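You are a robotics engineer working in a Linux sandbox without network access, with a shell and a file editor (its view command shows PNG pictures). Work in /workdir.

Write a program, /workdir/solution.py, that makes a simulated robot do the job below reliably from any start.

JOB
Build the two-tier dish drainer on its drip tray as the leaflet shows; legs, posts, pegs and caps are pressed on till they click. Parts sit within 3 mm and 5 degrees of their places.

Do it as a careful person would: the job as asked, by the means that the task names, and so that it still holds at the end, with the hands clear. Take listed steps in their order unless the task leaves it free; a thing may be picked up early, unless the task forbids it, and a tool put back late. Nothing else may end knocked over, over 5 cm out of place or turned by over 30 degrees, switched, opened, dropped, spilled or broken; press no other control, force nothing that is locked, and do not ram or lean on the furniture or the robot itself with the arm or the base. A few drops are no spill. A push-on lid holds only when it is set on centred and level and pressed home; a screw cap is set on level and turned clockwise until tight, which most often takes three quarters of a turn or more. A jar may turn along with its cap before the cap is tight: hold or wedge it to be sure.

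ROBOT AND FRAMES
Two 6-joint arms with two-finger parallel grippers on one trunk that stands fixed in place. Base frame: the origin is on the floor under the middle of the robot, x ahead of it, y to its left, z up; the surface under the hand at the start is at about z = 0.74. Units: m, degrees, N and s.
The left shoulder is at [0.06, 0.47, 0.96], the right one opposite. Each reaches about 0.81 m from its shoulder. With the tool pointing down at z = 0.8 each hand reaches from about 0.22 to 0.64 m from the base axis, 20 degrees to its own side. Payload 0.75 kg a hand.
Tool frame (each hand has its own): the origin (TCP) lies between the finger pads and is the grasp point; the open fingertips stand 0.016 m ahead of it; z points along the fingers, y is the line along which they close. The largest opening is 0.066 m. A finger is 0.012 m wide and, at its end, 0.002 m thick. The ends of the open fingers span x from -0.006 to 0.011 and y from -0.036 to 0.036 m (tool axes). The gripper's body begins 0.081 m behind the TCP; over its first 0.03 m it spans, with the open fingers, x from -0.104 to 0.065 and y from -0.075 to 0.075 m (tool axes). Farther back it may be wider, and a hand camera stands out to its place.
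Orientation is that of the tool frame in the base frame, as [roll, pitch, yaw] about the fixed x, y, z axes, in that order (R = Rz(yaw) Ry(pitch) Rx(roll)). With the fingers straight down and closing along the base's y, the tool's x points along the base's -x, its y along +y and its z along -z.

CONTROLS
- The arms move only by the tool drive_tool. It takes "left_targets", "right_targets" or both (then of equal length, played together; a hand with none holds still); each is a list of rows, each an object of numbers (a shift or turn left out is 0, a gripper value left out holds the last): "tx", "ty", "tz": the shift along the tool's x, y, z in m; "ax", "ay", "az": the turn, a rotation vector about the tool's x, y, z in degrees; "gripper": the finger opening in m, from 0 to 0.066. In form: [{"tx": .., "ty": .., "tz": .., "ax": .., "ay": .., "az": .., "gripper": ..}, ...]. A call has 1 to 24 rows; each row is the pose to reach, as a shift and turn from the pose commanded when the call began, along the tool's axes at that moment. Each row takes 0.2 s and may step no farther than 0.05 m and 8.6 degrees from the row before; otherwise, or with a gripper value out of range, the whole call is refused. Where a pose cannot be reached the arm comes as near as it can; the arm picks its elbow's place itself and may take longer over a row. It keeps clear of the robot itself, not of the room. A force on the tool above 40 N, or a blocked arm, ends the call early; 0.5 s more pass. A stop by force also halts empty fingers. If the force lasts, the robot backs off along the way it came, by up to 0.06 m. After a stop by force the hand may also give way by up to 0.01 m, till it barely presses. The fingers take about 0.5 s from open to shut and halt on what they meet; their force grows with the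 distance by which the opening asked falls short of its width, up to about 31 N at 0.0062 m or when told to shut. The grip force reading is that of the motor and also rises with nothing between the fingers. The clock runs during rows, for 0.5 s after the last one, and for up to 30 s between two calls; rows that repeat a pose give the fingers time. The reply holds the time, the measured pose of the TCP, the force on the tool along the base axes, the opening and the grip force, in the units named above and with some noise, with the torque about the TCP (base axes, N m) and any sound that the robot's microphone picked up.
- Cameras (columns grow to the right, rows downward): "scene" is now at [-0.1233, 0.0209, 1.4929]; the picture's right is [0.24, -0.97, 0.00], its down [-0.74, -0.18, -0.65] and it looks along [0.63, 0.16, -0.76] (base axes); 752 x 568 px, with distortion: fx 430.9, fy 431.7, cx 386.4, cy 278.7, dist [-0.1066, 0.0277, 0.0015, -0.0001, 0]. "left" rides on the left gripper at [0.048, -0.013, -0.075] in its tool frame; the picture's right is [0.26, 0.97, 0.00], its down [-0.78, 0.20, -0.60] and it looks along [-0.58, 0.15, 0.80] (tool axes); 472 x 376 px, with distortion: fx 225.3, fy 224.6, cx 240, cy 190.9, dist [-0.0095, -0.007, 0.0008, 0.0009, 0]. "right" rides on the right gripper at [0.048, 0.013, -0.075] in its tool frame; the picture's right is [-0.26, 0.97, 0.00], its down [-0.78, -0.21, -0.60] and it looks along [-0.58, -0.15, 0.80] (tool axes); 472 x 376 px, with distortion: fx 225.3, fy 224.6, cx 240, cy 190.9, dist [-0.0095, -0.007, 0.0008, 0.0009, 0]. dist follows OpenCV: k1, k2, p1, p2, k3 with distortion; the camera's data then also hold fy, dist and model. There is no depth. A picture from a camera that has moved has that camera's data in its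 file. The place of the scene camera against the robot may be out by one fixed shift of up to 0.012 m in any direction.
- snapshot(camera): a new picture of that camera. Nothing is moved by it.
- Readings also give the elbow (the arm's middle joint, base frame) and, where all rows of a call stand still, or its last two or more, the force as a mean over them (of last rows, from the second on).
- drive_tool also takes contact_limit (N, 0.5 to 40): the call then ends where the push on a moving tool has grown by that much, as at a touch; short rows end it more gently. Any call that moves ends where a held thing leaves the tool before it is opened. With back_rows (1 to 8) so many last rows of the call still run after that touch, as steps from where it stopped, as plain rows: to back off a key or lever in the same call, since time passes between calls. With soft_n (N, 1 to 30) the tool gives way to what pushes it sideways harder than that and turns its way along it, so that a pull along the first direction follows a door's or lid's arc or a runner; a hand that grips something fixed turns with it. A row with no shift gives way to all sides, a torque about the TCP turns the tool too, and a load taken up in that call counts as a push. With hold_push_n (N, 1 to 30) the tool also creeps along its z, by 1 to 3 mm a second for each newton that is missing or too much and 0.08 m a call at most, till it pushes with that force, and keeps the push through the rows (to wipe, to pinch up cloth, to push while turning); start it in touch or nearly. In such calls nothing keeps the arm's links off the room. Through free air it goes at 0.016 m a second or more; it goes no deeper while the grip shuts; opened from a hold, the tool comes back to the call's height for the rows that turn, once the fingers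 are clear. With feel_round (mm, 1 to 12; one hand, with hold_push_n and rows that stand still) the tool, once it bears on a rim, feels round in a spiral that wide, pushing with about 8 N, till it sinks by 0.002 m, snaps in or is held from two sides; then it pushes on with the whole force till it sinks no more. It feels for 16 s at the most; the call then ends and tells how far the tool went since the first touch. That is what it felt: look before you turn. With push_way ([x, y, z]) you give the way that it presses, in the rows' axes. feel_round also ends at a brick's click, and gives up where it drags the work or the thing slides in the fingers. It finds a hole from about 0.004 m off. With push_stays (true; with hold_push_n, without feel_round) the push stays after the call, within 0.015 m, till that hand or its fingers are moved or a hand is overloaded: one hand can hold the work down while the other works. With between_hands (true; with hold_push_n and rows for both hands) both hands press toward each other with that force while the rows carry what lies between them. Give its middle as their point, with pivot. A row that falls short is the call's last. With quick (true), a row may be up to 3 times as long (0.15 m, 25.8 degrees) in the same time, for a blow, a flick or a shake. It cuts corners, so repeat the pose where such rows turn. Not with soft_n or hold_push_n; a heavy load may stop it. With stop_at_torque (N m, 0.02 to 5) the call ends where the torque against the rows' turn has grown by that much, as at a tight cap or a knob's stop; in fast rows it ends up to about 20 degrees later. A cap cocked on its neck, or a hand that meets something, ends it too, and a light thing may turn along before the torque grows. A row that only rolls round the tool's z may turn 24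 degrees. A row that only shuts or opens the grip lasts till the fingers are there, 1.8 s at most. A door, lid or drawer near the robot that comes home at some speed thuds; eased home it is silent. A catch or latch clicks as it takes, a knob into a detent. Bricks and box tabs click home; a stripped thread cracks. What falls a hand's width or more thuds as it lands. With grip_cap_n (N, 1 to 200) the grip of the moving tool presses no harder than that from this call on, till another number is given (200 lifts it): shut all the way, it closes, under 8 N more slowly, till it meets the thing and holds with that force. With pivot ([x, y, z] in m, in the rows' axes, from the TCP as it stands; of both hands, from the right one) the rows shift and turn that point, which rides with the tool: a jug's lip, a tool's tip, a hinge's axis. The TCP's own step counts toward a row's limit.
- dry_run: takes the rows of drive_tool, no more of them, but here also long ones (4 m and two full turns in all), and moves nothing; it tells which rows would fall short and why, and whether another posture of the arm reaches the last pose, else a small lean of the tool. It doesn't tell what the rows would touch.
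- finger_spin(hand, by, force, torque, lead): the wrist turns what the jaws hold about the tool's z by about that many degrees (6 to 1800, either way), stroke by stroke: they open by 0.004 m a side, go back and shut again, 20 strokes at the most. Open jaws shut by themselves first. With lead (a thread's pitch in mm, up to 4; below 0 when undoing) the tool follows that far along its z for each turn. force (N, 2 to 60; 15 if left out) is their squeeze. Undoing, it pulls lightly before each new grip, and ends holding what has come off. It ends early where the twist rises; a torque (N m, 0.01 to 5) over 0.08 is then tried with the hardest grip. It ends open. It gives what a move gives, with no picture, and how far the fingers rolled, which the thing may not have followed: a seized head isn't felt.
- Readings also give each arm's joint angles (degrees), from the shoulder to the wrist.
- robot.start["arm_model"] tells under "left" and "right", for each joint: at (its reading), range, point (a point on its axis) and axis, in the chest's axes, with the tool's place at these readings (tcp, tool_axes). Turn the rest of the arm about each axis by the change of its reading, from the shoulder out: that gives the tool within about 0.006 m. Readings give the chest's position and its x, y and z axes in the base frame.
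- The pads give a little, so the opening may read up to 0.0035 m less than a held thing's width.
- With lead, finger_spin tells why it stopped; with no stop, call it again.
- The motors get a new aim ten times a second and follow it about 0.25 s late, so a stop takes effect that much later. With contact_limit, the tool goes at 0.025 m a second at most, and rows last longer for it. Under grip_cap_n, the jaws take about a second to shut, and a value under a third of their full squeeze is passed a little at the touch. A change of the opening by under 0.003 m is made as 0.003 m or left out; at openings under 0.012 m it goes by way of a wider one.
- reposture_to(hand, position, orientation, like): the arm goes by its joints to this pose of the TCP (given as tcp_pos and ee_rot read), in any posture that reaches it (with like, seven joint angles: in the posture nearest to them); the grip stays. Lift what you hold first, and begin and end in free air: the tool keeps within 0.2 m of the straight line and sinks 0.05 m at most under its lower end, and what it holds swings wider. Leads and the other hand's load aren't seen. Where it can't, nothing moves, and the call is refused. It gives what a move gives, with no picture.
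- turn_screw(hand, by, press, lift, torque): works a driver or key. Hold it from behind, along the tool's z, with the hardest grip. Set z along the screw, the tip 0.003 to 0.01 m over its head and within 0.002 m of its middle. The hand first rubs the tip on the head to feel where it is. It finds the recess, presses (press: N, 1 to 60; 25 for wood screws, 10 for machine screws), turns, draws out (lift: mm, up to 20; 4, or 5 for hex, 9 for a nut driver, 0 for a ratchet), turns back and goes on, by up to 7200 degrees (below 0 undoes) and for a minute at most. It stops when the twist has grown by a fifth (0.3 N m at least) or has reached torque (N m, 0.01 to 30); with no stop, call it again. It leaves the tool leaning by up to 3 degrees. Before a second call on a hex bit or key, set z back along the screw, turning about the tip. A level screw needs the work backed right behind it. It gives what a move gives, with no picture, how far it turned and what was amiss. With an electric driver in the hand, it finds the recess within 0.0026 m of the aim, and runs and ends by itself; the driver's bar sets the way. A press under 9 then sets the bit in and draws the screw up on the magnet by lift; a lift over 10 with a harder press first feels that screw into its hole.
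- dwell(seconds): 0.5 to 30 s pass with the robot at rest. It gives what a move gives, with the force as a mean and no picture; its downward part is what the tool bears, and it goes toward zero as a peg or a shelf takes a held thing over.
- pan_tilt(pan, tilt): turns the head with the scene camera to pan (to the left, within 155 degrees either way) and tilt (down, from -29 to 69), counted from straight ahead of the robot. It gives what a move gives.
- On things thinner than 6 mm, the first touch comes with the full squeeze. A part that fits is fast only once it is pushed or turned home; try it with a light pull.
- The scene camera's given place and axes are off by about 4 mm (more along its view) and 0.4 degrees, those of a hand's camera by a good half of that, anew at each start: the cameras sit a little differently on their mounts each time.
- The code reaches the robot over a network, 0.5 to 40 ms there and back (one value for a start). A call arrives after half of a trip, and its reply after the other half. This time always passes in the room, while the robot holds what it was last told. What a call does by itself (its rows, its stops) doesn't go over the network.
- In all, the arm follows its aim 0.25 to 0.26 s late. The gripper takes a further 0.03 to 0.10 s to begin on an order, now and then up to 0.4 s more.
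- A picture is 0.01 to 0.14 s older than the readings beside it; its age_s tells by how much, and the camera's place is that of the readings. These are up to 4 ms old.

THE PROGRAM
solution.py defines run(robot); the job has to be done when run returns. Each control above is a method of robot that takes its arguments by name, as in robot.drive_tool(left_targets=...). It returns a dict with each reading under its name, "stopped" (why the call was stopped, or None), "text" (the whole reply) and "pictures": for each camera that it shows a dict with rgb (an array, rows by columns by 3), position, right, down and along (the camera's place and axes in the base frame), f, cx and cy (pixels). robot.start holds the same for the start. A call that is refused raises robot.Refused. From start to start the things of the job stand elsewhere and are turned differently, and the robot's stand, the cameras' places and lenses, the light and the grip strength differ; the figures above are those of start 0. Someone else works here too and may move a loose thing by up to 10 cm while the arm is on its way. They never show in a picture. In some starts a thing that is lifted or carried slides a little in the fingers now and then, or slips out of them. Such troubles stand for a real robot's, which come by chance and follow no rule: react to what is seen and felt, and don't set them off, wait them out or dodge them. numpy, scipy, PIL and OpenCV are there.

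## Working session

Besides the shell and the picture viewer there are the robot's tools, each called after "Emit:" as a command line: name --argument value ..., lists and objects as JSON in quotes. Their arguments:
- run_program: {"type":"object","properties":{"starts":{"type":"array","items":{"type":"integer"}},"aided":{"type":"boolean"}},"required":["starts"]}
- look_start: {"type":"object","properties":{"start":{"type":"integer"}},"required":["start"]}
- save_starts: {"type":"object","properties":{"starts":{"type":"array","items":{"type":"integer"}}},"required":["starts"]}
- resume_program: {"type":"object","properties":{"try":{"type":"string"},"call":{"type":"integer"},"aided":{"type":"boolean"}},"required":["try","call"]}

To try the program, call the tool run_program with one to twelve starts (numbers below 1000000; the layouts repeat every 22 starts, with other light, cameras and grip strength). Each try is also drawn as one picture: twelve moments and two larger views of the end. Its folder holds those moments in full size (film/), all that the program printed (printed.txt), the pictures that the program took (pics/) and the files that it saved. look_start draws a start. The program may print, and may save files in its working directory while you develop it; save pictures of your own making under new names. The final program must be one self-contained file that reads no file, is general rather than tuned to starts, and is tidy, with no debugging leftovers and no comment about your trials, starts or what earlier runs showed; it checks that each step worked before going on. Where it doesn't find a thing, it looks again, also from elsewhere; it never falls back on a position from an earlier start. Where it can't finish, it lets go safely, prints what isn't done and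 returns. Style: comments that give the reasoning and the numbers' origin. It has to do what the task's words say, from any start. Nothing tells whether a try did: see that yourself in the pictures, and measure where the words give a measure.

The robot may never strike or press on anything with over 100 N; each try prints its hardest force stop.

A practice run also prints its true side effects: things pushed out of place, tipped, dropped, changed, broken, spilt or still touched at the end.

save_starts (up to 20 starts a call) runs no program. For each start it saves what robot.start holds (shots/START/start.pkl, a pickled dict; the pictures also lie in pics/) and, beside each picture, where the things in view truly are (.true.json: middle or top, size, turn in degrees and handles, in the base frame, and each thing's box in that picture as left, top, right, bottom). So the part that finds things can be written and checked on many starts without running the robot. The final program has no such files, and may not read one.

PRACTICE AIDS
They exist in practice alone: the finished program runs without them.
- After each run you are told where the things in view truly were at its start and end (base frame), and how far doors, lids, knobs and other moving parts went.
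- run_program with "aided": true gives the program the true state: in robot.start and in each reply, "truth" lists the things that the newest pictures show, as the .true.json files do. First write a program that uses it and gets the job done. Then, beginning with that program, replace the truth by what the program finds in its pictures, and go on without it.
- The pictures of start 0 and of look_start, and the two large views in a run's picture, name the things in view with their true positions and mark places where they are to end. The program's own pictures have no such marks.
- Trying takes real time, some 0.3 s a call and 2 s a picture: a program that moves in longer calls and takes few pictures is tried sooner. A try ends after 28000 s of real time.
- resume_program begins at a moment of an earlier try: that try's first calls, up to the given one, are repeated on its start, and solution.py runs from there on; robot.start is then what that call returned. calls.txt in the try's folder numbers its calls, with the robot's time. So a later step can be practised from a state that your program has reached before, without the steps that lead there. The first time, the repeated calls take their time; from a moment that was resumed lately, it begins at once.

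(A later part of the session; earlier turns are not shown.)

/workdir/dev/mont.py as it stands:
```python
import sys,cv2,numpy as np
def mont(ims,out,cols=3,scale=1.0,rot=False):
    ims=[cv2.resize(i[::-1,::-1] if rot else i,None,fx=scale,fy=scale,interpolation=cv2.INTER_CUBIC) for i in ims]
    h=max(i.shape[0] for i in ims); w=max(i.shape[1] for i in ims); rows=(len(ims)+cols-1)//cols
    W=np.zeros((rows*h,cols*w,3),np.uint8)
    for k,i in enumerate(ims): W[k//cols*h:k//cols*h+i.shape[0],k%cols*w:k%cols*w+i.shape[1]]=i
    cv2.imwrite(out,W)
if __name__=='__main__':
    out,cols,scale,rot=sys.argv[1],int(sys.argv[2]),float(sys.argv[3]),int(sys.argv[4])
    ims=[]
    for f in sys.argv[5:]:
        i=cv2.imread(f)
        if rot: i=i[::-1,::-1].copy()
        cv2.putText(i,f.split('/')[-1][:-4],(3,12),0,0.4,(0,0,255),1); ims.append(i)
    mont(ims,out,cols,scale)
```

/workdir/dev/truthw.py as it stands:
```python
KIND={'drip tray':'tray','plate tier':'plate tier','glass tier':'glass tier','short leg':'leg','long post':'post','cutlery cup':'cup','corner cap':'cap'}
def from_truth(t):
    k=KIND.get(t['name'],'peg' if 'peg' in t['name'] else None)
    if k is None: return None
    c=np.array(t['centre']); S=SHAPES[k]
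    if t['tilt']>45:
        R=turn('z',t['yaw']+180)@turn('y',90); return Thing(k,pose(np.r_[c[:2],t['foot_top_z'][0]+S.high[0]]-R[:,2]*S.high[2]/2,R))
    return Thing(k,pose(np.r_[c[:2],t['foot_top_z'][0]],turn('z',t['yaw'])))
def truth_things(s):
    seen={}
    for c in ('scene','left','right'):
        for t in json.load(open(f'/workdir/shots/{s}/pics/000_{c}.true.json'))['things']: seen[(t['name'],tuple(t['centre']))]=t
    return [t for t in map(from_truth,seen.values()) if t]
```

```bash
cd /workdir && python - <<'E'
import cv2, numpy as np
d='runs/039_start518/pics/'
ims=[cv2.imread(d+n+'.png') for n in ['659_left','667_left','719_left','861_left','869_left','941_left']]
cv2.imwrite('/tmp/a.png',np.vstack([np.hstack(ims[:3]),np.hstack(ims[3:])]))
E
cat dev/lib.py | head -80; sed -n 1,60p dev/harness.py
```

```text
import glob,pickle,json,sys,time
for _f in sorted(glob.glob('/workdir/src/*.py')): exec(compile(open(_f).read(),_f,'exec'))
from mont import mont
np.set_printoptions(suppress=True,linewidth=170,precision=2)
def draw(v,T,parts,im=None,col=(0,0,255),s=2,blockers=()):
    if im is None: im=cv2.resize(v.rgb[...,::-1],None,fx=s,fy=s,interpolation=cv2.INTER_CUBIC)
    P=v.visible(T,parts,blockers,2.5)[:,:3]
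    for u in v.project(apply(T,P)): 
        x,y=np.round((u+.5)*s-.5).astype(int); im[y:y+1+(s>2),x:x+1+(s>2)]=col
    return im
for _g in GRASPS.values(): _g.leans=np.round(np.degrees(np.arctan2(_g.poses[:,0,2,0]*-1,-_g.poses[:,0,2,2])))
# dev only: logging around the real program
import glob,pickle,sys,time,json,traceback
for _f in sorted(glob.glob('/workdir/src/*.py')): exec(compile(open(_f).read(),_f,'exec'))
exec(open('/workdir/dev/truthw.py').read())
for _g in GRASPS.values(): _g.leans=np.round(np.degrees(np.arctan2(_g.poses[:,0,2,0]*-1,-_g.poses[:,0,2,2])))
np.set_printoptions(suppress=True,linewidth=200,precision=1); np.seterr(all='ignore')
LOG=open('log.txt','w'); FITS=[]
class Spy:
    def __init__(s,robot): s.r=robot; s.start=robot.start; s.Refused=robot.Refused; s.n=0; s.t=0; s.truth=robot.start.get('truth'); s.pic=None
    def __getattr__(s,name):
        f=getattr(s.r,name)
        def call(**k):
            drop=False
            if name=='drive_tool' and DROP[0]>1: DROP[0]-=1
            elif name=='drive_tool' and DROP[0]:
                key=list(k)[0]; rows=k[key]; n=FAULT.integers(1,max(len(rows)-2,2)); DROP[0]=0; drop=True
                k={key:[dict(r,gripper=0.066) if i>=n else r for i,r in enumerate(rows[:n+4])]}; log('INJECT drop at row',n,'of',len(rows))
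            r=f(**k)
            if drop: r=dict(r,stopped='left the tool')
            s.n+=1; s.t=r.get('time',s.t); s.last=r
            if r.get('pictures'): s.pic=list(r['pictures'].values())[0]; s.truth=r.get('truth')
            extra=[l for l in r['text'].split('\n') if "joints allow" not in l and not any(l.startswith(p) for p in("left_",'right_','time','chest','head'))]
            if name!='snapshot' and (r['stopped'] or len(extra)>0): log('   [%s] %s | %s'%(name,r['stopped'],' / '.join(extra)[:300]))
            return r
        return call
SPY=None; DROP=[False]; CONF=json.load(open('/workdir/dev/conf.json')); FAULT=None
def log(*a):
    print('%3d %6.1f'%(SPY.n,SPY.t) if SPY else '',*a,file=LOG); LOG.flush()
def six(T): return to_six(T)/np.repeat([MM,DEG],3)
_fit=View.fit
def fit(self,parts,expected,spread,blockers=(),tries=8):
    t=time.process_time(); f=_fit(self,parts,expected,spread,blockers,tries); names={id(v):k for k,v in SHAPES.items()}
    pk=[(names.get(id(s)),T) for s,T in parts]; bk=[(names.get(id(s)),T) for s,T in blockers]
    im=cv2.resize(self.rgb[...,::-1],None,fx=2,fy=2,interpolation=cv2.INTER_CUBIC)
    try:
        for u in self.project(apply(f.pose,self.visible(f.pose,parts,blockers,2.5)[:,:3])):
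            x,y=np.round((u+.5)*2-.5).astype(int); im[y:y+1,x:x+1]=(0,0,255)
    except Exception as e: pass
    n=len(FITS); FITS.append(n); cv2.putText(im,'%d %s %.2f'%(n,pk[-1][0],f.share),(4,18),0,.6,(0,255,0),2); cv2.imwrite('fit%03d.jpg'%n,im,[cv2.IMWRITE_JPEG_QUALITY,92])
    pickle.dump(dict(pic=SPY.pic,pose=self.pose,free=self.free,parts=pk,blockers=bk,expected=expected,spread=spread,fit=f.pose),open('fit%03d.pkl'%n,'wb'))
    log('  fit',n,pk[-1][0],'share %.2f n %d'%(f.share,f.count),'off',six(inv(expected)@f.pose),'%.1fs'%(time.process_time()-t))
    LASTFIT[0]=six(inv(expected)@f.pose)
    return f
LASTFIT=[0]
View.fit=fit
_follow=Arm.follow; MOVELOG=[]
def follow(self,waypoints,opening=None,pace=1.0,push=None):
    b=(self.name,self.reading.copy(),self.aim.copy(),np.array(waypoints)-self.errors[:6],push,self.load.kind if self.load else None,SPY.t)
    try: _follow(self,waypoints,opening,pace,push)
    finally: MOVELOG.append(b+(self.reading.copy(),None if self.aim is None else self.aim.copy(),self.force.copy(),SPY.t)); len(MOVELOG)%10==0 and pickle.dump(MOVELOG,open('moves.pkl','wb'))
Arm.follow=follow
def spy(robot):
    global SPY
    SPY=Spy(robot); return SPY

_print=print
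def print(*a,**k):
    if 'file' in k: return _print(*a,**k)
    e=sys.exc_info()[1]
    if e is not None and not isinstance(e,Trouble): log(traceback.format_exc()); a=('EXC',)+a
```

View /tmp/a.png

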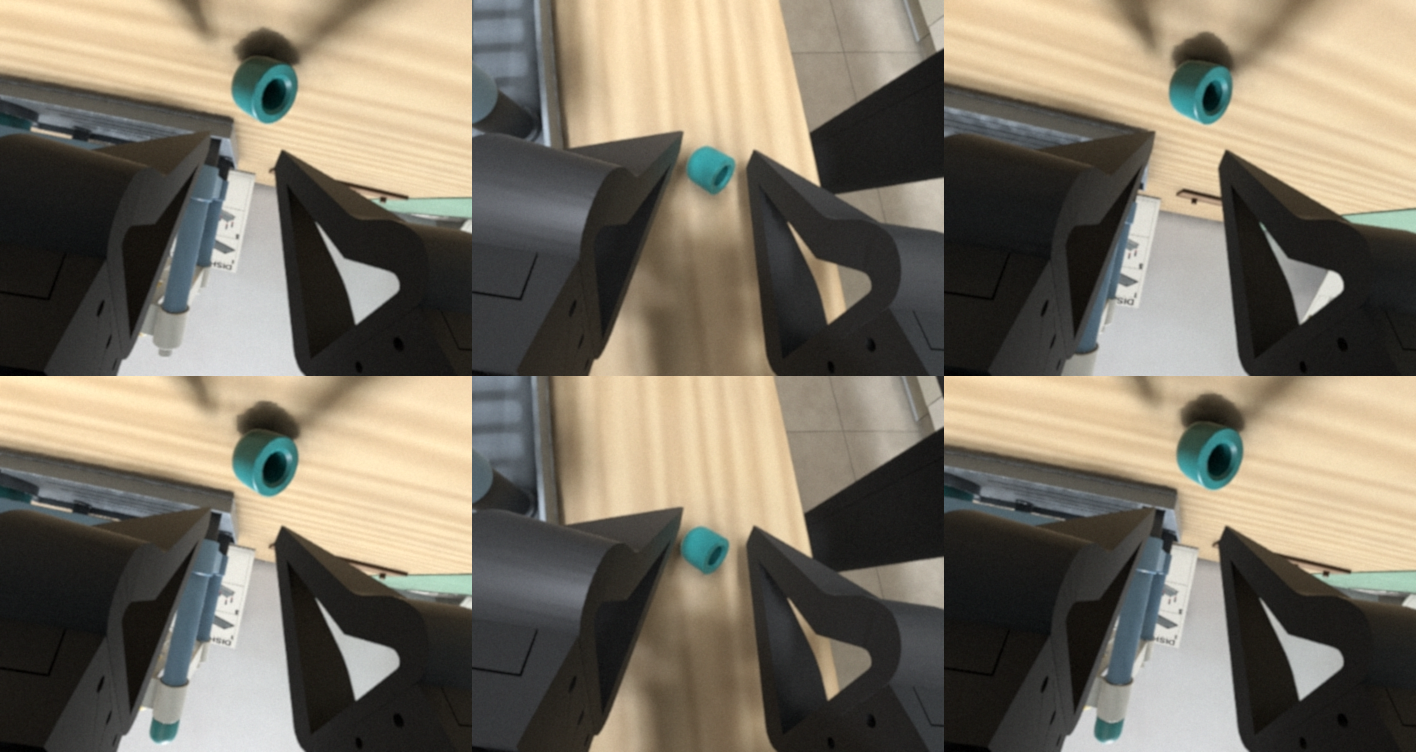

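```bash
cd /workdir && cat src/k_hands.py
```

```text
# ---------------------------------------------------------------- handling

ENTERED = ENTRY - 5 * MM   # a part this low is past the chamfers
TIPPED = 8 * DEG           # no part that is on its spigot leans so much


class Hands(Eyes):
    """Takes parts, puts them down and fits them."""

    def best_tool(self, arm, world, tools, width, pressing=False):
        costs = np.minimum(*(rate(arm, world, tools, width, pressing, give) + 8 * give for give in (0, 1)))
        costs += np.nan_to_num(np.abs(arm.joints(tools) - arm.q).max(1)) / 400
        if not np.isfinite(costs.min()):
            raise Trouble(f"the {arm.name} hand has no room")
        return tools[np.argmin(costs)]

    def has_room(self, arm, tool, pressing):
        """Whether the hand still fits at this pose. Each degree that a load swivels moves its body by 2 mm."""
        return np.isfinite(rate(arm, self.world, tool[None], arm.opening + 1 * MM, pressing, give=1.7)[0])

    def clear_of(self, arm, tool, thing):
        """The tool raised until the fingertips are well above the thing."""
        return arm.raised(tool, max(apply(thing.pose, thing.shape.corners)[:, 2].max() + 0.03 - tool[2, 3], HOVER))

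    def close_on(self, arm, thing, grasp, width):
        """Looks at a thing from above, and closes the fingers at the best of these poses in its frame."""
        for look in range(4):
            tool = self.best_tool(arm, self.world.without(thing), thing.pose @ grasp, width)
            above = self.clear_of(arm, tool, thing)
            off = to_six(inv(above) @ arm.tool)
            if look and length(off[:3]) < 8 * MM and length(off[3:]) < 6 * DEG:
                break
            self.travel(arm, arm.joints(above), min(width + CLEAR, WIDE))
            self.see_loose(arm, thing)
        arm.settle(shifted(above, -0.008 * UP), 1.4 * MM)
        self.loose.remove(thing)   # if anything goes wrong from here on, it has to be found anew
        arm.slide(tool)
        if arm.settle(tool, 1.6 * MM) > 5 * MM:
            raise Trouble(f"the {arm.name} hand does not get down to the {thing.kind}")
        arm.grip(0)
        return tool

    def take(self, arm, thing, k):
        grasps = GRASPS[thing.kind]
        width = grasps.widths[k]
        tool = self.close_on(arm, thing, grasps.poses[k], width)
        if not max(width - 6 * MM, width / 2) < arm.opening < width + 4 * MM:
            self.let_go(arm, thing, width)
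            raise Trouble(f"the fingers did not close on the {thing.kind} as they should")
        # The jaws have squared and centred the part; along them it lies as it lay.
        off = (apply(inv(arm.tool) @ tool, PAD) - PAD) * (1, 0, 1)
        arm.load, arm.source = Thing(thing.kind, shifted(inv(tool) @ thing.pose, off)), thing.pose
        if not is_round(thing.kind):
            self.level_load(arm)
        arm.slide(arm.raised(arm.tool, HOVER))
        self.check_load(arm, arm.look())

    def level_load(self, arm):
        """Levels a fallen tier about its highest corner.

        Lifted at about 12 degrees, it would jam on a spigot between its slats and take the tray along.
        One that is much steeper hangs between the posts, and has to come out as it is.
        """
        T = arm.tool @ arm.load.pose
        top = max(apply(T, SLEEVES), key=lambda point: point[2])
        tools = between(arm.tool, pose(top, swing(T[:3, 2], UP)) @ shifted(arm.tool, -top), (0.25, 0.5, 0.75, 1))
        tools = tools[np.cumprod(np.isfinite(rate(arm, self.world, tools, arm.opening, give=1))) > 0]
        if 5 < angle(T[:3, 2], UP) < 22 and len(tools):
            arm.slide(tools[-1], pace=0.1)

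    def check_load(self, arm, view):
        if not self.see_load(arm, view):
            raise Trouble(f"the {arm.load.kind} is not seen in the fingers")

    def let_go(self, arm, thing, width):
        arm.load = None
        arm.grip(min(width + CLEAR, WIDE))
        arm.slide(self.clear_of(arm, arm.tool, thing))

    def twist(self, thing, arm, tools, width):
        """Turns a lying thing where it lies; it has to be found anew afterwards."""
        self.close_on(arm, thing, tools[:1], width)
        if arm.opening < GRASPS[thing.kind].widths[0] + 4 * MM:
            arm.slide(shifted(thing.pose @ tools[1], 1 * MM * UP))
        self.let_go(arm, thing, arm.opening + CLEAR)

    def bring_over(self, arm, T, pressing=False):
        """Carries the load to above pose T; returns the tool's pose for the load at T, and a picture."""
        for _ in range(3):
            held = arm.load.pose
            tools = T @ GRASPS[arm.load.kind].spins @ inv(held)
            tool = self.best_tool(arm, self.world, tools, arm.opening + 1 * MM, pressing)
            self.travel(arm, arm.joints(shifted(tool, HOVER * UP)))
            view = arm.look()
            self.see_load(arm, view)
            if angle(held[:3, 2], arm.load.pose[:3, 2]) < 7 and self.has_room(arm, self.aligned(arm, T, tool), pressing):
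                return tool, view
        raise Trouble(f"the {arm.load.kind} keeps turning in the fingers")

    def aligned(self, arm, T, near):
        """The tool's pose, nearest to `near`, that has the load at T."""
        load = arm.load.pose
        if is_round(arm.load.kind):
            R = swing(near[:3, :3] @ load[:3, 2], T[:3, 2]) @ near[:3, :3]
            return pose(T[:3, 3] - R @ load[:3, 3], R)
        return min(T @ GRASPS[arm.load.kind].spins @ inv(load), key=lambda tool: length(to_six(inv(near) @ tool)[3:]))

    def put_down(self, arm, T):
        """Rests the load on the table."""
        tool = self.aligned(arm, T, self.bring_over(arm, T)[0])
        if over_table(tool[None], arm.opening + CLEAR)[0] < -4 * MM:
            raise Trouble(f"the {arm.load.kind} has shifted in the fingers")
        arm.slide(shifted(tool, 5 * MM * UP))
        arm.settle(shifted(tool, 4 * MM * UP), 2 * MM)
        arm.slide(tool, pace=0.12, push=-1.5 * UP)
        self.loose.append(Thing(arm.load.kind, shifted(T, (arm.tool[:3, 3] - tool[:3, 3]) * (1, 1, 0)), lead=0.4))
        self.let_go(arm, self.loose[-1], arm.opening + 1 * MM)

    def put_away(self, arm):
        """Finds a place for the load as it is held now, one from which it is easy to take again."""
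        self.see_load(arm, arm.look())
        kind, world, width = arm.load.kind, self.world, arm.opening + 1 * MM
        tools = GRASPS[kind].spins @ inv(arm.load.pose)
        places = [(cost + rate(arm, None, T @ tools, width).min(), T) for cost, T in free_places(world, kind)]
        rated = [(cost + rate(arm, world, T @ tools, width).min() + holds(self.arms, world, kind, T).min(), T)
                 for cost, T in sorted(places, key=lambda p: p[0])[:20]]
        # However oddly it hangs in the fingers, with these pointing down it can be let go just over the table.
        rated += [(1e3 + cost + rate(arm, world, (T @ inv(arm.load.pose))[None], width, give=1)[0], T)
                  for cost, T in free_places(world, kind, turn("z", [-45, 45]) @ DOWN @ arm.load.pose[:3, :3])]
        self.put_down(arm, min(rated + [(1e4, arm.source)], key=lambda r: r[0])[1])

    # ---- fitting

    def hover(self, arm, T, near, height, within):
        """Holds the load upright at this height over pose T; returns the tool's pose for the load at T."""
        tool = self.aligned(arm, T, near)
        if over_table(tool[None], arm.opening)[0] < -6.5 * MM:   # the hand would bear on the table, not on the part
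            raise Trouble(f"the {arm.load.kind} has turned too far in the fingers")
        if arm.tool[2, 3] > tool[2, 3] + height + 8 * MM:
            arm.slide(shifted(tool, height * UP))
        arm.settle(shifted(tool, height * UP), within, apply(inv(tool), T[:3, 3]))
        return tool

    def line_up(self, arm, seat):
        """Holds the load just over its spigots or ring; returns the seat's pose and the tool's for it."""
        pressed = arm.load.kind in PRESSED
        tool, first = self.bring_over(arm, self.calibration.tray @ seat, pressed)
        tray = self.calibration.tray
        for view, height, within in ((first, ENTRY + 6 * MM, 2 * MM), (None, ENTRY + 3 * MM, 0.9 * MM)):
            view = view or arm.look()
            self.check_load(arm, view)
            if pressed and length(apply(inv(arm.load.pose), PAD)[:2]) > 6 * MM:
                raise Trouble(f"the {arm.load.kind} has slid too far in the fingers to be pressed")
            fit = self.see_drainer(arm, view)
            if fit.good:
                tray = view.pose @ fit.pose   # as this hand sees it here, which takes out the last errors
            elif fit.count > 150:
                raise Trouble("the drainer is not where it was")
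            tool = self.hover(arm, tray @ seat, tool, height, within)
        return tray @ seat, tool

    def height(self, arm, T):
        """How far the load is above pose T; a tier by its highest corner, which is at most twice its middle's height."""
        off = inv(T) @ arm.tool @ arm.load.pose
        if is_round(arm.load.kind):
            return off[2, 3]
        return min(apply(off, SLEEVES)[:, 2].max(), 2 * off[2, 3])

    def lean(self, arm):
        """Where the top of a round load leans to (radians)."""
        return (arm.tool @ arm.load.pose)[:3, 2] * (1, 1, 0) * is_round(arm.load.kind)

    def push(self, arm, T, tool, force):
        """Pushes the load toward T. Aimed only a little ahead, the hand is not pulled sideways by the part."""
        ahead = arm.tool[2, 3] - np.clip(self.height(arm, T), 0, 4 * MM)
        arm.slide(shifted(tool, (ahead - tool[2, 3]) * UP), pace=0.15, push=-force * UP)
        if not arm.clicked:
            self.see_load(arm, arm.look())

    def lower(self, arm, T, tool):
        """Lowers the load till it bears; returns how high over T it then is."""
        arm.slide(shifted(tool, (ENTRY - 4 * MM) * UP), pace=0.12)
        for force in (2, 3.5, 6, 9):
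            self.push(arm, T, tool, force)
            height = 0 if arm.clicked else self.height(arm, T)
            # A long sleeve that has begun to go on may bind. What stands on top would only tip over.
            binds = arm.load.kind in ("leg", "post", "peg") and height < ENTRY - 3 * MM
            if height < ENTERED or length(self.lean(arm)) > TIPPED or force > 2 and not binds:
                break
        return height

    def feed(self, arm, T, tool):
        """Gets the load onto its spigots; returns the tool's pose for which it went on, or None.

        The chamfers catch it from about 1.7 mm off, or hold it the higher the farther it is off. So it is
        tried round about the place where it sank deepest; inward first, since a blocked hand drifts outward.
        """
        ways = level(heading(arm.origin - T[:3, 3]) + np.array([0, 120, 240, 180, 60, 300]))
        place, deepest, turns = T, (ENTRY - 0.5 * MM, T), 0
        for tries in range(9):
            if tries:
                self.see_load(arm, arm.look())
                place = shifted(deepest[1], 2 * MM * ways[turns % 6])
                tool = self.hover(arm, place, tool, ENTRY + 4 * MM, 1.1 * MM)
            height = self.lower(arm, T, tool)
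            if height < ENTERED:
                return tool
            if height < deepest[0] - 0.5 * MM:
                deepest = height, place
            elif tries:
                turns += 1
            arm.slide(shifted(tool, (ENTRY + 5 * MM) * UP), pace=0.12)
            if angle((tool @ arm.load.pose)[:3, 2], UP) * DEG > TIPPED:
                break
        return None

    def press(self, arm, T, tool):
        """Pushes harder and harder till the load clicks, and tells whether it did; tiers and cup are only set on."""
        pressed = arm.load.kind in PRESSED
        for force in (3, 3, 6, 9, 12, 16, 20, 25, 30) if pressed else (2, 3.5, 5):
            if arm.clicked if pressed else self.height(arm, T) < 1 * MM:
                break
            lean = self.lean(arm)
            if length(lean) > TIPPED or arm.force[2] > 30:   # it is not on its spigot, or something else takes the push
                break
            # A part can turn between the pads, and stays as it leans when it clicks: the hand sets it upright.
            if pressed and length(lean) > 1.2 * DEG:
                tool = shifted(tool, -0.8 * lean * max(apply(inv(arm.load.pose), PAD)[2] - 6 * MM, 0))
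            elif pressed and force == 3:
                continue
            self.push(arm, T, tool, force)
        arm.follow([arm.q], push=0 * UP)
        return arm.clicked or not pressed

    def set_home(self, arm, seat):
        """One go at getting the load home; returns the seat's pose if it did, else None."""
        kind, (T, tool) = arm.load.kind, self.line_up(arm, seat)
        arm.clicked = False
        try:
            entered = self.feed(arm, T, tool)
            if entered is not None and self.press(arm, T, entered):
                return T
        except Trouble:
            if arm.clicked:   # it is home for all that
                arm.load = None
                self.built.append(Thing(kind, seat))
            elif arm.load is None:   # most likely it stands loose on its spigots
                self.loose.append(Thing(kind, T))
            raise
        arm.slide(arm.raised(tool, HOVER), pace=0.12)
        return None

    def fit_on(self, arm, seat):
        """Sets the load on its seat, presses it home and checks how it sits."""
        kind, T = arm.load.kind, self.set_home(arm, seat)
        T = self.set_home(arm, seat) if T is None else T
        if T is None:
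            raise Trouble(f"the {kind} does not go home")
        self.built.append(Thing(kind, seat))
        self.calibration.loosen_tray(0.4 * MM, 0.1)   # the tray may have given way a little
        self.let_go(arm, Thing(kind, T), arm.opening + 1 * MM)
        self.check_seat(arm)

    def check_seat(self, arm):
        """Measures the last part against the drainer; one that is gone or sits badly counts as loose again."""
        view, part = arm.look(), self.built.pop()
        thing = Thing(part.kind, self.calibration.tray @ part.pose)
        fit = view.fit([(part.shape, np.eye(4))], inv(view.pose) @ thing.pose,
                       spread_of((1.5 * MM, 1.5 * MM, 5 * MM), 2), blockers(view, self.drainer))
        seen = Thing(part.kind, view.pose @ fit.pose)
        if fit.share < 0.3 and fit.count > 30:
            raise Trouble(f"the {part.kind} has not stayed on its seat")
        # One sleeve on top of its spigot, or the cup on its ring, is 12 mm too high.
        if part.kind not in PRESSED and apply(inv(thing.pose) @ seen.pose, part.shape.corners * (1, 1, 0))[:, 2].max() > 5 * MM:
            self.loose.append(seen)
            raise Trouble(f"the {part.kind} does not sit right")
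        self.built.append(part)
```

```bash
cd /workdir && cat src/c_vision.py src/i_plans.py
```

```text
# ---------------------------------------------------------------- pictures

TURN_WEIGHT = 11.0   # ten degrees between two edges' directions count as two pixels between them


class View:
    """One picture with its lens; all geometry in it is in the camera's own frame."""

    def __init__(self, picture):
        self.rgb = np.ascontiguousarray(picture["rgb"], np.uint8)
        self.focal = np.array([picture["f"], picture.get("fy", picture["f"])])
        self.centre = np.array([picture["cx"], picture["cy"]])
        self.lens = np.array(picture.get("dist", np.zeros(5)), float)
        u, _, v = np.linalg.svd(np.array([picture[k] for k in ("right", "down", "along")], float).T)
        self.pose = pose(picture["position"], u @ v)
        self.free = np.ones(self.rgb.shape[:2], np.uint8)
        self.tree = None

    def project(self, points):
        x, y = np.moveaxis(points[..., :2] / np.maximum(points[..., 2:], 1e-3), -1, 0)
        r = np.minimum(x * x + y * y, 3.0)
        k1, k2, p1, p2, k3 = self.lens
        bend = 1 + r * (k1 + r * (k2 + r * k3))
        return np.stack([x * bend + 2 * p1 * x * y + p2 * (r + 2 * x * x),
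                         y * bend + 2 * p2 * x * y + p1 * (r + 2 * y * y)], -1) * self.focal + self.centre

    def rays(self, pixels):
        K = np.array([[self.focal[0], 0, self.centre[0]], [0, self.focal[1], self.centre[1]], [0, 0, 1]])
        xy = cv2.undistortPoints(np.array(pixels, float).reshape(-1, 1, 2), K, self.lens)[:, 0]
        return np.c_[xy, np.ones(len(xy))]

    def on_level(self, pixels, z):
        """Where these pixels lie (base frame) if they are at height z."""
        rays = self.rays(pixels) @ self.pose[:3, :3].T
        return self.pose[:3, 3] + rays * (z - self.pose[2, 3]) / np.minimum(rays[:, 2:], -1e-3)

    def cover(self, points, margin=3):
        """Marks the convex body with these corners as hiding what is behind it."""
        points = points[points[:, 2] > 0.004]
        if len(points) > 2:
            hull = cv2.convexHull(np.clip(self.project(points), -3000, 3000).round().astype(np.int32))
            cv2.fillConvexPoly(self.free, hull, 0)
            cv2.polylines(self.free, [hull], True, 0, 2 * margin)

    def shows(self, points):
        u, v = self.project(points).round().astype(int).T
        rows, columns = self.free.shape
        inside = (points[:, 2] > 0.01) & (u > 2) & (v > 2) & (u < columns - 3) & (v < rows - 3)
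        return inside & (self.free[np.clip(v, 0, rows - 1), np.clip(u, 0, columns - 1)] > 0)

    def find_edges(self):
        """Edge points to a fraction of a pixel, indexed by place and direction."""
        if self.tree is not None:
            return
        # The root lifts the dark tones, in which legs and fingers differ.
        image = cv2.GaussianBlur(255 * (self.rgb.astype(np.float32) / 255) ** 0.75, (0, 0), 0.8)
        gx, gy = (cv2.Scharr(image, cv2.CV_32F, *d) / 32 for d in ((1, 0), (0, 1)))
        xx, xy, yy = (gx * gx).mean(2), (gx * gy).mean(2), (gy * gy).mean(2)
        way = 0.5 * np.arctan2(2 * xy, xx - yy)
        size = np.sqrt(0.5 * (xx + yy + np.hypot(xx - yy, 2 * xy)))
        noise = max(float(np.percentile(size, 25)), 0.35)
        dx, dy = (np.int16(64 * size * f(way)) for f in (np.cos, np.sin))
        v, u = np.nonzero(cv2.Canny(dx, dy, 64 * 2.2 * noise, 64 * 4.5 * noise, L2gradient=True))
        way = way[v, u]
        normal = np.c_[np.cos(way), np.sin(way)]
        before, after = (ndimage.map_coordinates(size, [v + s * normal[:, 1], u + s * normal[:, 0]], order=1)
                         for s in (-1, 1))
        peak = 0.5 * (before - after) / np.minimum(before + after - 2 * size[v, u], -1e-6)
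        self.edge_at = np.c_[u, v] + np.clip(peak, -0.7, 0.7)[:, None] * normal
        brighter = normal[:, 0] * gx[v, u].sum(1) + normal[:, 1] * gy[v, u].sum(1)
        self.edge_normal, self.edge_size = normal * np.where(brighter < 0, -1, 1)[:, None], size[v, u]
        self.tree = cKDTree(np.c_[self.edge_at, TURN_WEIGHT * self.edge_normal])
        # For 16 directions: how near each pixel is to a clear edge of that direction (0 to 1).
        way = np.arctan2(self.edge_normal[:, 1], self.edge_normal[:, 0]) / DEG
        self.near = np.zeros((16,) + self.free.shape, np.float32)
        for k in range(16):
            chosen = np.abs(wrap(way - 22.5 * k)) < 18
            self.near[k, v[chosen], u[chosen]] = np.minimum(self.edge_size[chosen] / 5, 1)
            self.near[k] = cv2.GaussianBlur(cv2.dilate(self.near[k], np.ones((3, 3), np.uint8)), (0, 0), 1.2)

    def visible(self, T, parts, blockers=(), spacing=4.0):
        """The edges to be seen of parts [(shape, pose in the frame T)], in that frame.

        blockers: (shape, pose in the camera's frame) of other things that may be in the way.
        """
        found = []
        for shape, where in parts:
            upright = (self.pose @ T @ where)[2, 2] > 0.9
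            rows = shape.edges(inv(T @ where)[:3, 3], self.focal[0], spacing, upright)
            found.append(np.c_[apply(where, rows[:, :3]), rows[:, 3:6] @ where[:3, :3].T,
                               rows[:, 6:] @ where[:3, :3].T])
        found = np.vstack(found)
        found = found[self.shows(apply(T, found[:, :3]))]
        for shape, where, grow in ([(s, T @ w, -0.3 * MM) for s, w in parts]
                                   + [(s, w, 1.5 * MM) for s, w in blockers]):
            back = inv(where)
            found = found[~shape.hides(back[:3, 3], apply(back @ T, found[:, :3]), grow)]
        return found

    def outline(self, T, edges):
        """Pixels of these edges, their normals (to the bright side), and where that side is known."""
        pixels, ahead, dark = (self.project(apply(T, edges[:, :3] + step))
                               for step in (0, 1e-4 * edges[:, 3:6], 1e-4 * edges[:, 6:]))
        normal = unit((ahead - pixels)[:, ::-1] * (1, -1) + 1e-12)
        side = ((dark - pixels) * normal).sum(1)
        return pixels, normal * np.where(side > 0, -1, 1)[:, None], side != 0

    def match(self, T, edges, within):
        """For each edge point the distance to the picture's nearest like edge, and its slope by T."""
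        pixels, normal, sided = self.outline(T, edges)
        (gap, index), (other_gap, other) = (
            self.tree.query(np.c_[pixels, s * TURN_WEIGHT * normal], distance_upper_bound=within + 2.5)
            for s in (1, -1))
        swap = ~sided & (other_gap < gap)
        found = np.isfinite(gap) | swap
        index = np.where(found, np.where(swap, other, index), 0)
        error = np.where(found, ((self.edge_at[index] - pixels) * normal).sum(1), 1e3)
        seen = apply(T, edges[:, :3])
        pull = normal * self.focal / seen[:, 2:]
        pull = np.c_[pull, -(pull * seen[:, :2]).sum(1) / seen[:, 2]] @ T[:3, :3]
        return error, np.c_[pull, np.cross(edges[:, :3], pull)]

    def settle(self, T, edges, prior, widths):
        """Gauss-Newton on the edges' distances, with a Tukey weight that narrows step by step."""
        expected, stiffness = prior
        for width in widths:
            error, slope = self.match(T, edges, width)
            weight = np.maximum(1 - (error / width) ** 2, 0) ** 2
            # Neighbouring points err alike, so each counts as if it were good to 1 pixel only.
            known = (slope.T * weight) @ slope
            step = np.linalg.solve(known + stiffness, slope.T @ (weight * error)
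                                   - stiffness @ to_six(inv(expected) @ T))
            T = T @ from_six(step)
        return T, known, np.exp(-0.5 * (error / 0.8) ** 2).mean()

    def fit(self, parts, expected, spread, blockers=(), tries=8):
        """Fits the pose of parts in the camera's frame to the picture's edges.

        spread: covariance of the shift and turn by which `expected` may be off, in its own axes.
        """
        self.find_edges()
        prior = (expected, np.linalg.inv(spread))
        edges, spacing = self.visible(expected, parts, blockers), 3.0
        if len(edges) < 50:   # a small or distant thing
            edges, spacing = self.visible(expected, parts, blockers, 1.5), 1.5
        if len(edges) < 12:
            return Fit(expected, np.zeros((6, 6)), 0.0, len(edges))
        few = edges[::max(1, len(edges) // 200)]

        def tried(start, widths):
            T, _, share = self.settle(start, few, prior, widths)
            off = to_six(inv(expected) @ T)
            return share - 0.003 * off @ prior[1] @ off, T

        best = max((tried(T, (8, 6, 5, 4, 3, 2.5, 2, 2)) for T in self.guesses(expected, spread, few, tries)),
                   key=lambda b: b[0])
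        # A fit may hang on a neighbouring edge: shake it along the ways that it is least sure of.
        root = np.linalg.cholesky(spread)
        slope = self.match(best[1], few, 2)[1] @ root
        sizes, ways = np.linalg.eigh(slope.T @ slope / len(few))
        for size, way in zip(sizes, ways.T):
            if np.sqrt(max(size, 0)) > 0.8:
                shake = root @ way * 2.2 / np.sqrt(size)
                best = max([best] + [tried(best[1] @ from_six(s * shake), (3, 3, 2.5, 2, 2)) for s in (1, -1)],
                           key=lambda b: b[0])
        T = best[1]
        for widths in ((3, 2.5, 2), (2, 1.6, 1.6, 1.6)):
            edges = self.visible(T, parts, blockers, spacing)
            if len(edges) < 12:
                return Fit(expected, np.zeros((6, 6)), 0.0, len(edges))
            T, known, share = self.settle(T, edges, prior, widths)
        return Fit(T, known, share, len(edges))

    def guesses(self, expected, spread, edges, count):
        """Starting poses: the likeliest ways to be off, each scored by the edges that it meets."""
        pixels, normal, sided = self.outline(expected, edges)
        root = np.linalg.cholesky(spread)
        moves = np.array([self.project(apply(expected @ from_six(1e-2 * v), edges[:, :3])) - pixels
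                          for v in root.T]) * 1e2
        ways, sizes, _ = np.linalg.svd(moves.reshape(6, -1) / np.sqrt(len(edges)), full_matrices=False)
        # A grid about 3 pixels fine, out to 3 standard deviations, along the four main ways.
        fine = max(3.0, (np.prod(np.maximum(6 * sizes[:4], 3.0)) / 6000) ** 0.25)
        axes = [np.arange(-int(3 * s / fine), int(3 * s / fine) + 1) * fine / s for s in sizes[:4]]
        offs = grid(*axes) @ ways[:, :4].T
        offs = offs[length(offs) < 3.3]
        moved = pixels + (offs @ moves.reshape(6, -1)).reshape(len(offs), -1, 2)
        u, v = (np.clip(moved[..., k].round().astype(int), 0, self.free.shape[1 - k] - 1) for k in (0, 1))
        way = np.round(np.arctan2(normal[:, 1], normal[:, 0]) / np.pi * 8).astype(int) % 16
        near = np.maximum(self.near[way, v, u], self.near[(way + 8) % 16, v, u] * ~sided)
        chosen = []
        for i in np.argsort(0.004 * (offs ** 2).sum(1) - near.mean(1))[:200]:
            if len(chosen) < count and all(np.abs(moved[i] - moved[k]).mean() > 2.0 for k in chosen):
                chosen.append(i)
        return [expected] + [expected @ from_six(root @ offs[i]) for i in chosen]


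class Fit:
    """A fitted pose, the information the picture gave on it, and the share found of `count` edge points."""

    def __init__(self, T, known, share, count):
        self.pose, self.known, self.share, self.count = T, known, share, count
# ---------------------------------------------------------------- planning

def seats(points, z):
    return [pose(np.array([x, y, z]) * MM) for x, y in points]


RACK = CORNERS + (RACK_X, 0)
LOWER_Z = STUD_SEAT + LEG_RISE
UPPER_Z = LOWER_Z + TIER_RISE + POST_RISE
# The leaflet's steps 2 to 8, each with its seats in the tray's frame.
STEPS = {
    "leg": seats(RACK, STUD_SEAT), "plate tier": seats([(RACK_X, 0)], LOWER_Z), "cup": seats([(RING_X, 0)], TRAY_FLOOR),
    "post": seats(RACK, LOWER_Z + TIER_RISE), "glass tier": seats([(RACK_X, 0)], UPPER_Z),
    "peg": seats([(RACK_X + k * PEG_PITCH, 0) for k in (-1, 0, 1)], UPPER_Z + PEG_SEAT),
    "cap": seats(RACK, UPPER_Z + TIER_RISE + 0.8),
}
PRESSED = ("leg", "post", "peg", "cap")
ENTRY = 12.6 * MM   # spigots, and the cup's ring, rise this far over their seats
AWKWARD = 3.8   # a grasp that costs this much has a millimetre or a few degrees to spare
REGRASP = 6.0   # what it costs to put a part down and take it anew, against about 3 for a fair grasp


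def holds(arms, world, kind, T, pressing=False):
    """The cost of each hold (an arm with a grasp) on a part at T."""
    return np.concatenate([options(arm, world, kind, T, pressing).min(1) for arm in arms])


def free_places(world, kind, ways=None):
    """[(cost, pose)] for resting a part on the open table; the more room round it, the cheaper."""
    ways = np.concatenate(attitudes(kind, 30 if is_round(kind) else 15)) if ways is None else ways
    pitch, least = (0.05, 0.025) if is_round(kind) else (0.03, 0.01)
    spots = grid(np.arange(0.28, 0.65, pitch), np.arange(-0.6, 0.61, pitch), [0])
    places = []
    for R in ways:
        T = shifted(at_rest(kind, R), spots)
        points = apply(T, SKINS[kind][::1 if is_round(kind) else 3])
        flat = points.reshape(-1, 3)
        room = (world.distance(flat) * world.clutter.over_wood(flat)).reshape(points.shape[:2]).min(1)
        # A standing post falls over easily, a lying cap or cup rolls, and near the table's edge it may roll off.
        shaky = kind == "post" if R[2, 2] > 0.9 else kind in ("cap", "cup")
        risks = 3 * shaky + is_round(kind) * 0.06 / (spots[:, 0] - EDGE)
        places += [(0.04 / r + risk, P) for r, risk, P in zip(room, risks, T) if r > least]
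    return places


class Transfer:
    """Finds the ways to bring a loose thing somewhere else, if need be by way of places on the table."""

    def __init__(self, arms, world, thing):
        self.arms, self.world, self.thing, self.grasps = arms, world.without(thing), thing, GRASPS[thing.kind]
        self.own = np.concatenate([self.grasps.costs + arm.mishaps[thing.kind] for arm in arms])
        self.first = self.own + holds(arms, self.world, thing.kind, thing.pose)

    def hold(self, h):
        return self.arms[h // len(self.grasps.costs)], h % len(self.grasps.costs)

    def aside(self, future, helps=lambda thing: True):
        """One move to a place where the thing `helps` and is easy to take again in the `future` world, or None."""
        kind, own = self.thing.kind, np.tile(self.grasps.costs - self.grasps.costs.min(), len(self.arms))
        both = self.world.plus(t for t in future.without(self.thing).things if t not in self.world.things)
        rated = []
        for cost, T in free_places(both, kind) if np.isfinite(self.first.min()) else ():
            rough = holds(self.arms, None, kind, T)
            cost += length(T[:2, 3] - self.thing.pose[:2, 3]) + (self.first + rough).min() + (own + rough).min()
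            rated.append((cost, T))
        for _, T in sorted(rated, key=lambda r: r[0])[:20]:
            costs = self.first + holds(self.arms, self.world, kind, T)
            if np.isfinite(costs.min()) and (own + holds(self.arms, both, kind, T)).min() < AWKWARD - 0.5:
                if helps(Thing(kind, T)):
                    return [(*self.hold(np.argmin(costs)), T)]
        return None

    def twist(self):
        """(arm, two tool poses in the thing's frame, width) that turn a lying thing toward a hand, or None.

        Far out the hand has to lean outward, and cannot take what lies across its way. Wide jaws
        that close askew turn the thing some way, and the hand then turns it on by some more.
        """
        thing, best, narrow = self.thing, (np.inf, None), self.grasps.widths[0]
        if abs(thing.pose[2, 2]) > 0.5:
            return None
        # The usual grasps across the axis, and the same moved along it.
        moved = [(shifted(T, along * UP), point * MM + along * UP, abs(along) / 0.02) for along in np.arange(-2, 3) * 8 * MM
                 for poses, point, width in zip(self.grasps.poses, self.grasps.points, self.grasps.widths)
                 if width == narrow and 0.01 < point[2] * MM + along < thing.shape.high[2] - 0.01 for T in poses]
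        grasps, pivots, odd = map(np.array, zip(*moved))
        grasps, pivots = thing.pose @ grasps, apply(thing.pose, pivots)

        def turned(rows, by):
            return pose(pivots[rows], turn("z", by)) @ shifted(grasps[rows], -pivots[rows])

        for arm, side, skew in itertools.product(self.arms, (1, -1), (10, 20, 30, 40, 50, 55, 60)):
            width = min((narrow + 0.03 * np.sin(skew * DEG)) / np.cos(skew * DEG), WIDE)
            rows = np.arange(len(grasps))
            own = rate(arm, self.world.plus([thing]), turned(rows, side * skew), width) + odd
            for narrower in np.arange(narrow, width, 0.012):   # the jaws must not take in a wall too
                rows = rows[np.isfinite(own[rows])]
                own[rows] += 0.01 * rate(arm, self.world, turned(rows, side * skew), narrower)
            for more in (25, 12, 0) if len(rows) else ():
                costs = own[rows] + rate(arm, self.world, turned(rows, side * (skew + more)), narrow + 2 * CLEAR)
                row = rows[np.argmin(costs)]
                tools = inv(thing.pose) @ np.array([turned(row, side * by) for by in (skew, skew + more)])
                after = thing.pose @ tools[1] @ inv(grasps[row]) @ thing.pose
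                if self.world.distance(apply(after, SKINS[thing.kind])).min() < 0:
                    continue
                # Best if it can then be taken; else the more it points to the arm, the better.
                askew = abs(wrap(heading(after[:3, 2]) - heading(thing.middle - arm.origin), 180))
                cost = min(holds(self.arms, self.world, thing.kind, after).min(), 12 + askew / 10)
                cost += costs.min() + (skew - more) / 15
                if cost < best[0]:
                    best = cost, (arm, tools, width)
        return best[1]

    def way(self, last):
        """[(arm, grasp, place)] to end in a hold with the costs `last`, or None; place None is the goal."""
        kind, count = self.thing.kind, len(self.first)
        if not np.isfinite(self.first.min() + last.min()):
            return None
        if (self.first + last).min() < self.first.min() + last.min() + REGRASP:
            return [(*self.hold(np.argmin(self.first + last)), None)]
        places = free_places(self.world, kind)
        rough = np.array([holds(self.arms, None, kind, T) for _, T in places]).reshape(-1, count)
        near = np.array([cost + length(T[:2, 3] - self.thing.pose[:2, 3]) for cost, T in places])
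        # Nodes: start, goal, the holds as first taken, the holds as taken again, the places.
        first, again, rest = np.s_[2:2 + count], np.s_[2 + count:2 + 2 * count], np.s_[2 + 2 * count:]
        costs = np.full((2 + 2 * count + len(places),) * 2, np.inf)
        costs[0, first], costs[first, 1], costs[again, 1] = self.first, last, last
        costs[first, rest] = costs[again, rest] = rough.T + near + REGRASP
        costs[rest, again] = rough + self.own

        def check(i, j):
            if min(i, j) < 2:
                return costs[i, j]
            h, n = (min(i, j) - 2) % count, max(i, j) - 2 - 2 * count
            arm, k = self.hold(h)
            tools = places[n][1] @ self.grasps.poses[k]
            return costs[i, j] - rough[n, h] + rate(arm, self.world, tools, self.grasps.widths[k]).min()

        nodes = cheapest(costs, check) or []
        return [(*self.hold((h - 2) % count), None if n == 1 else places[n - 2 - 2 * count][1])
                for h, n in zip(nodes[1::2], nodes[2::2])]
```

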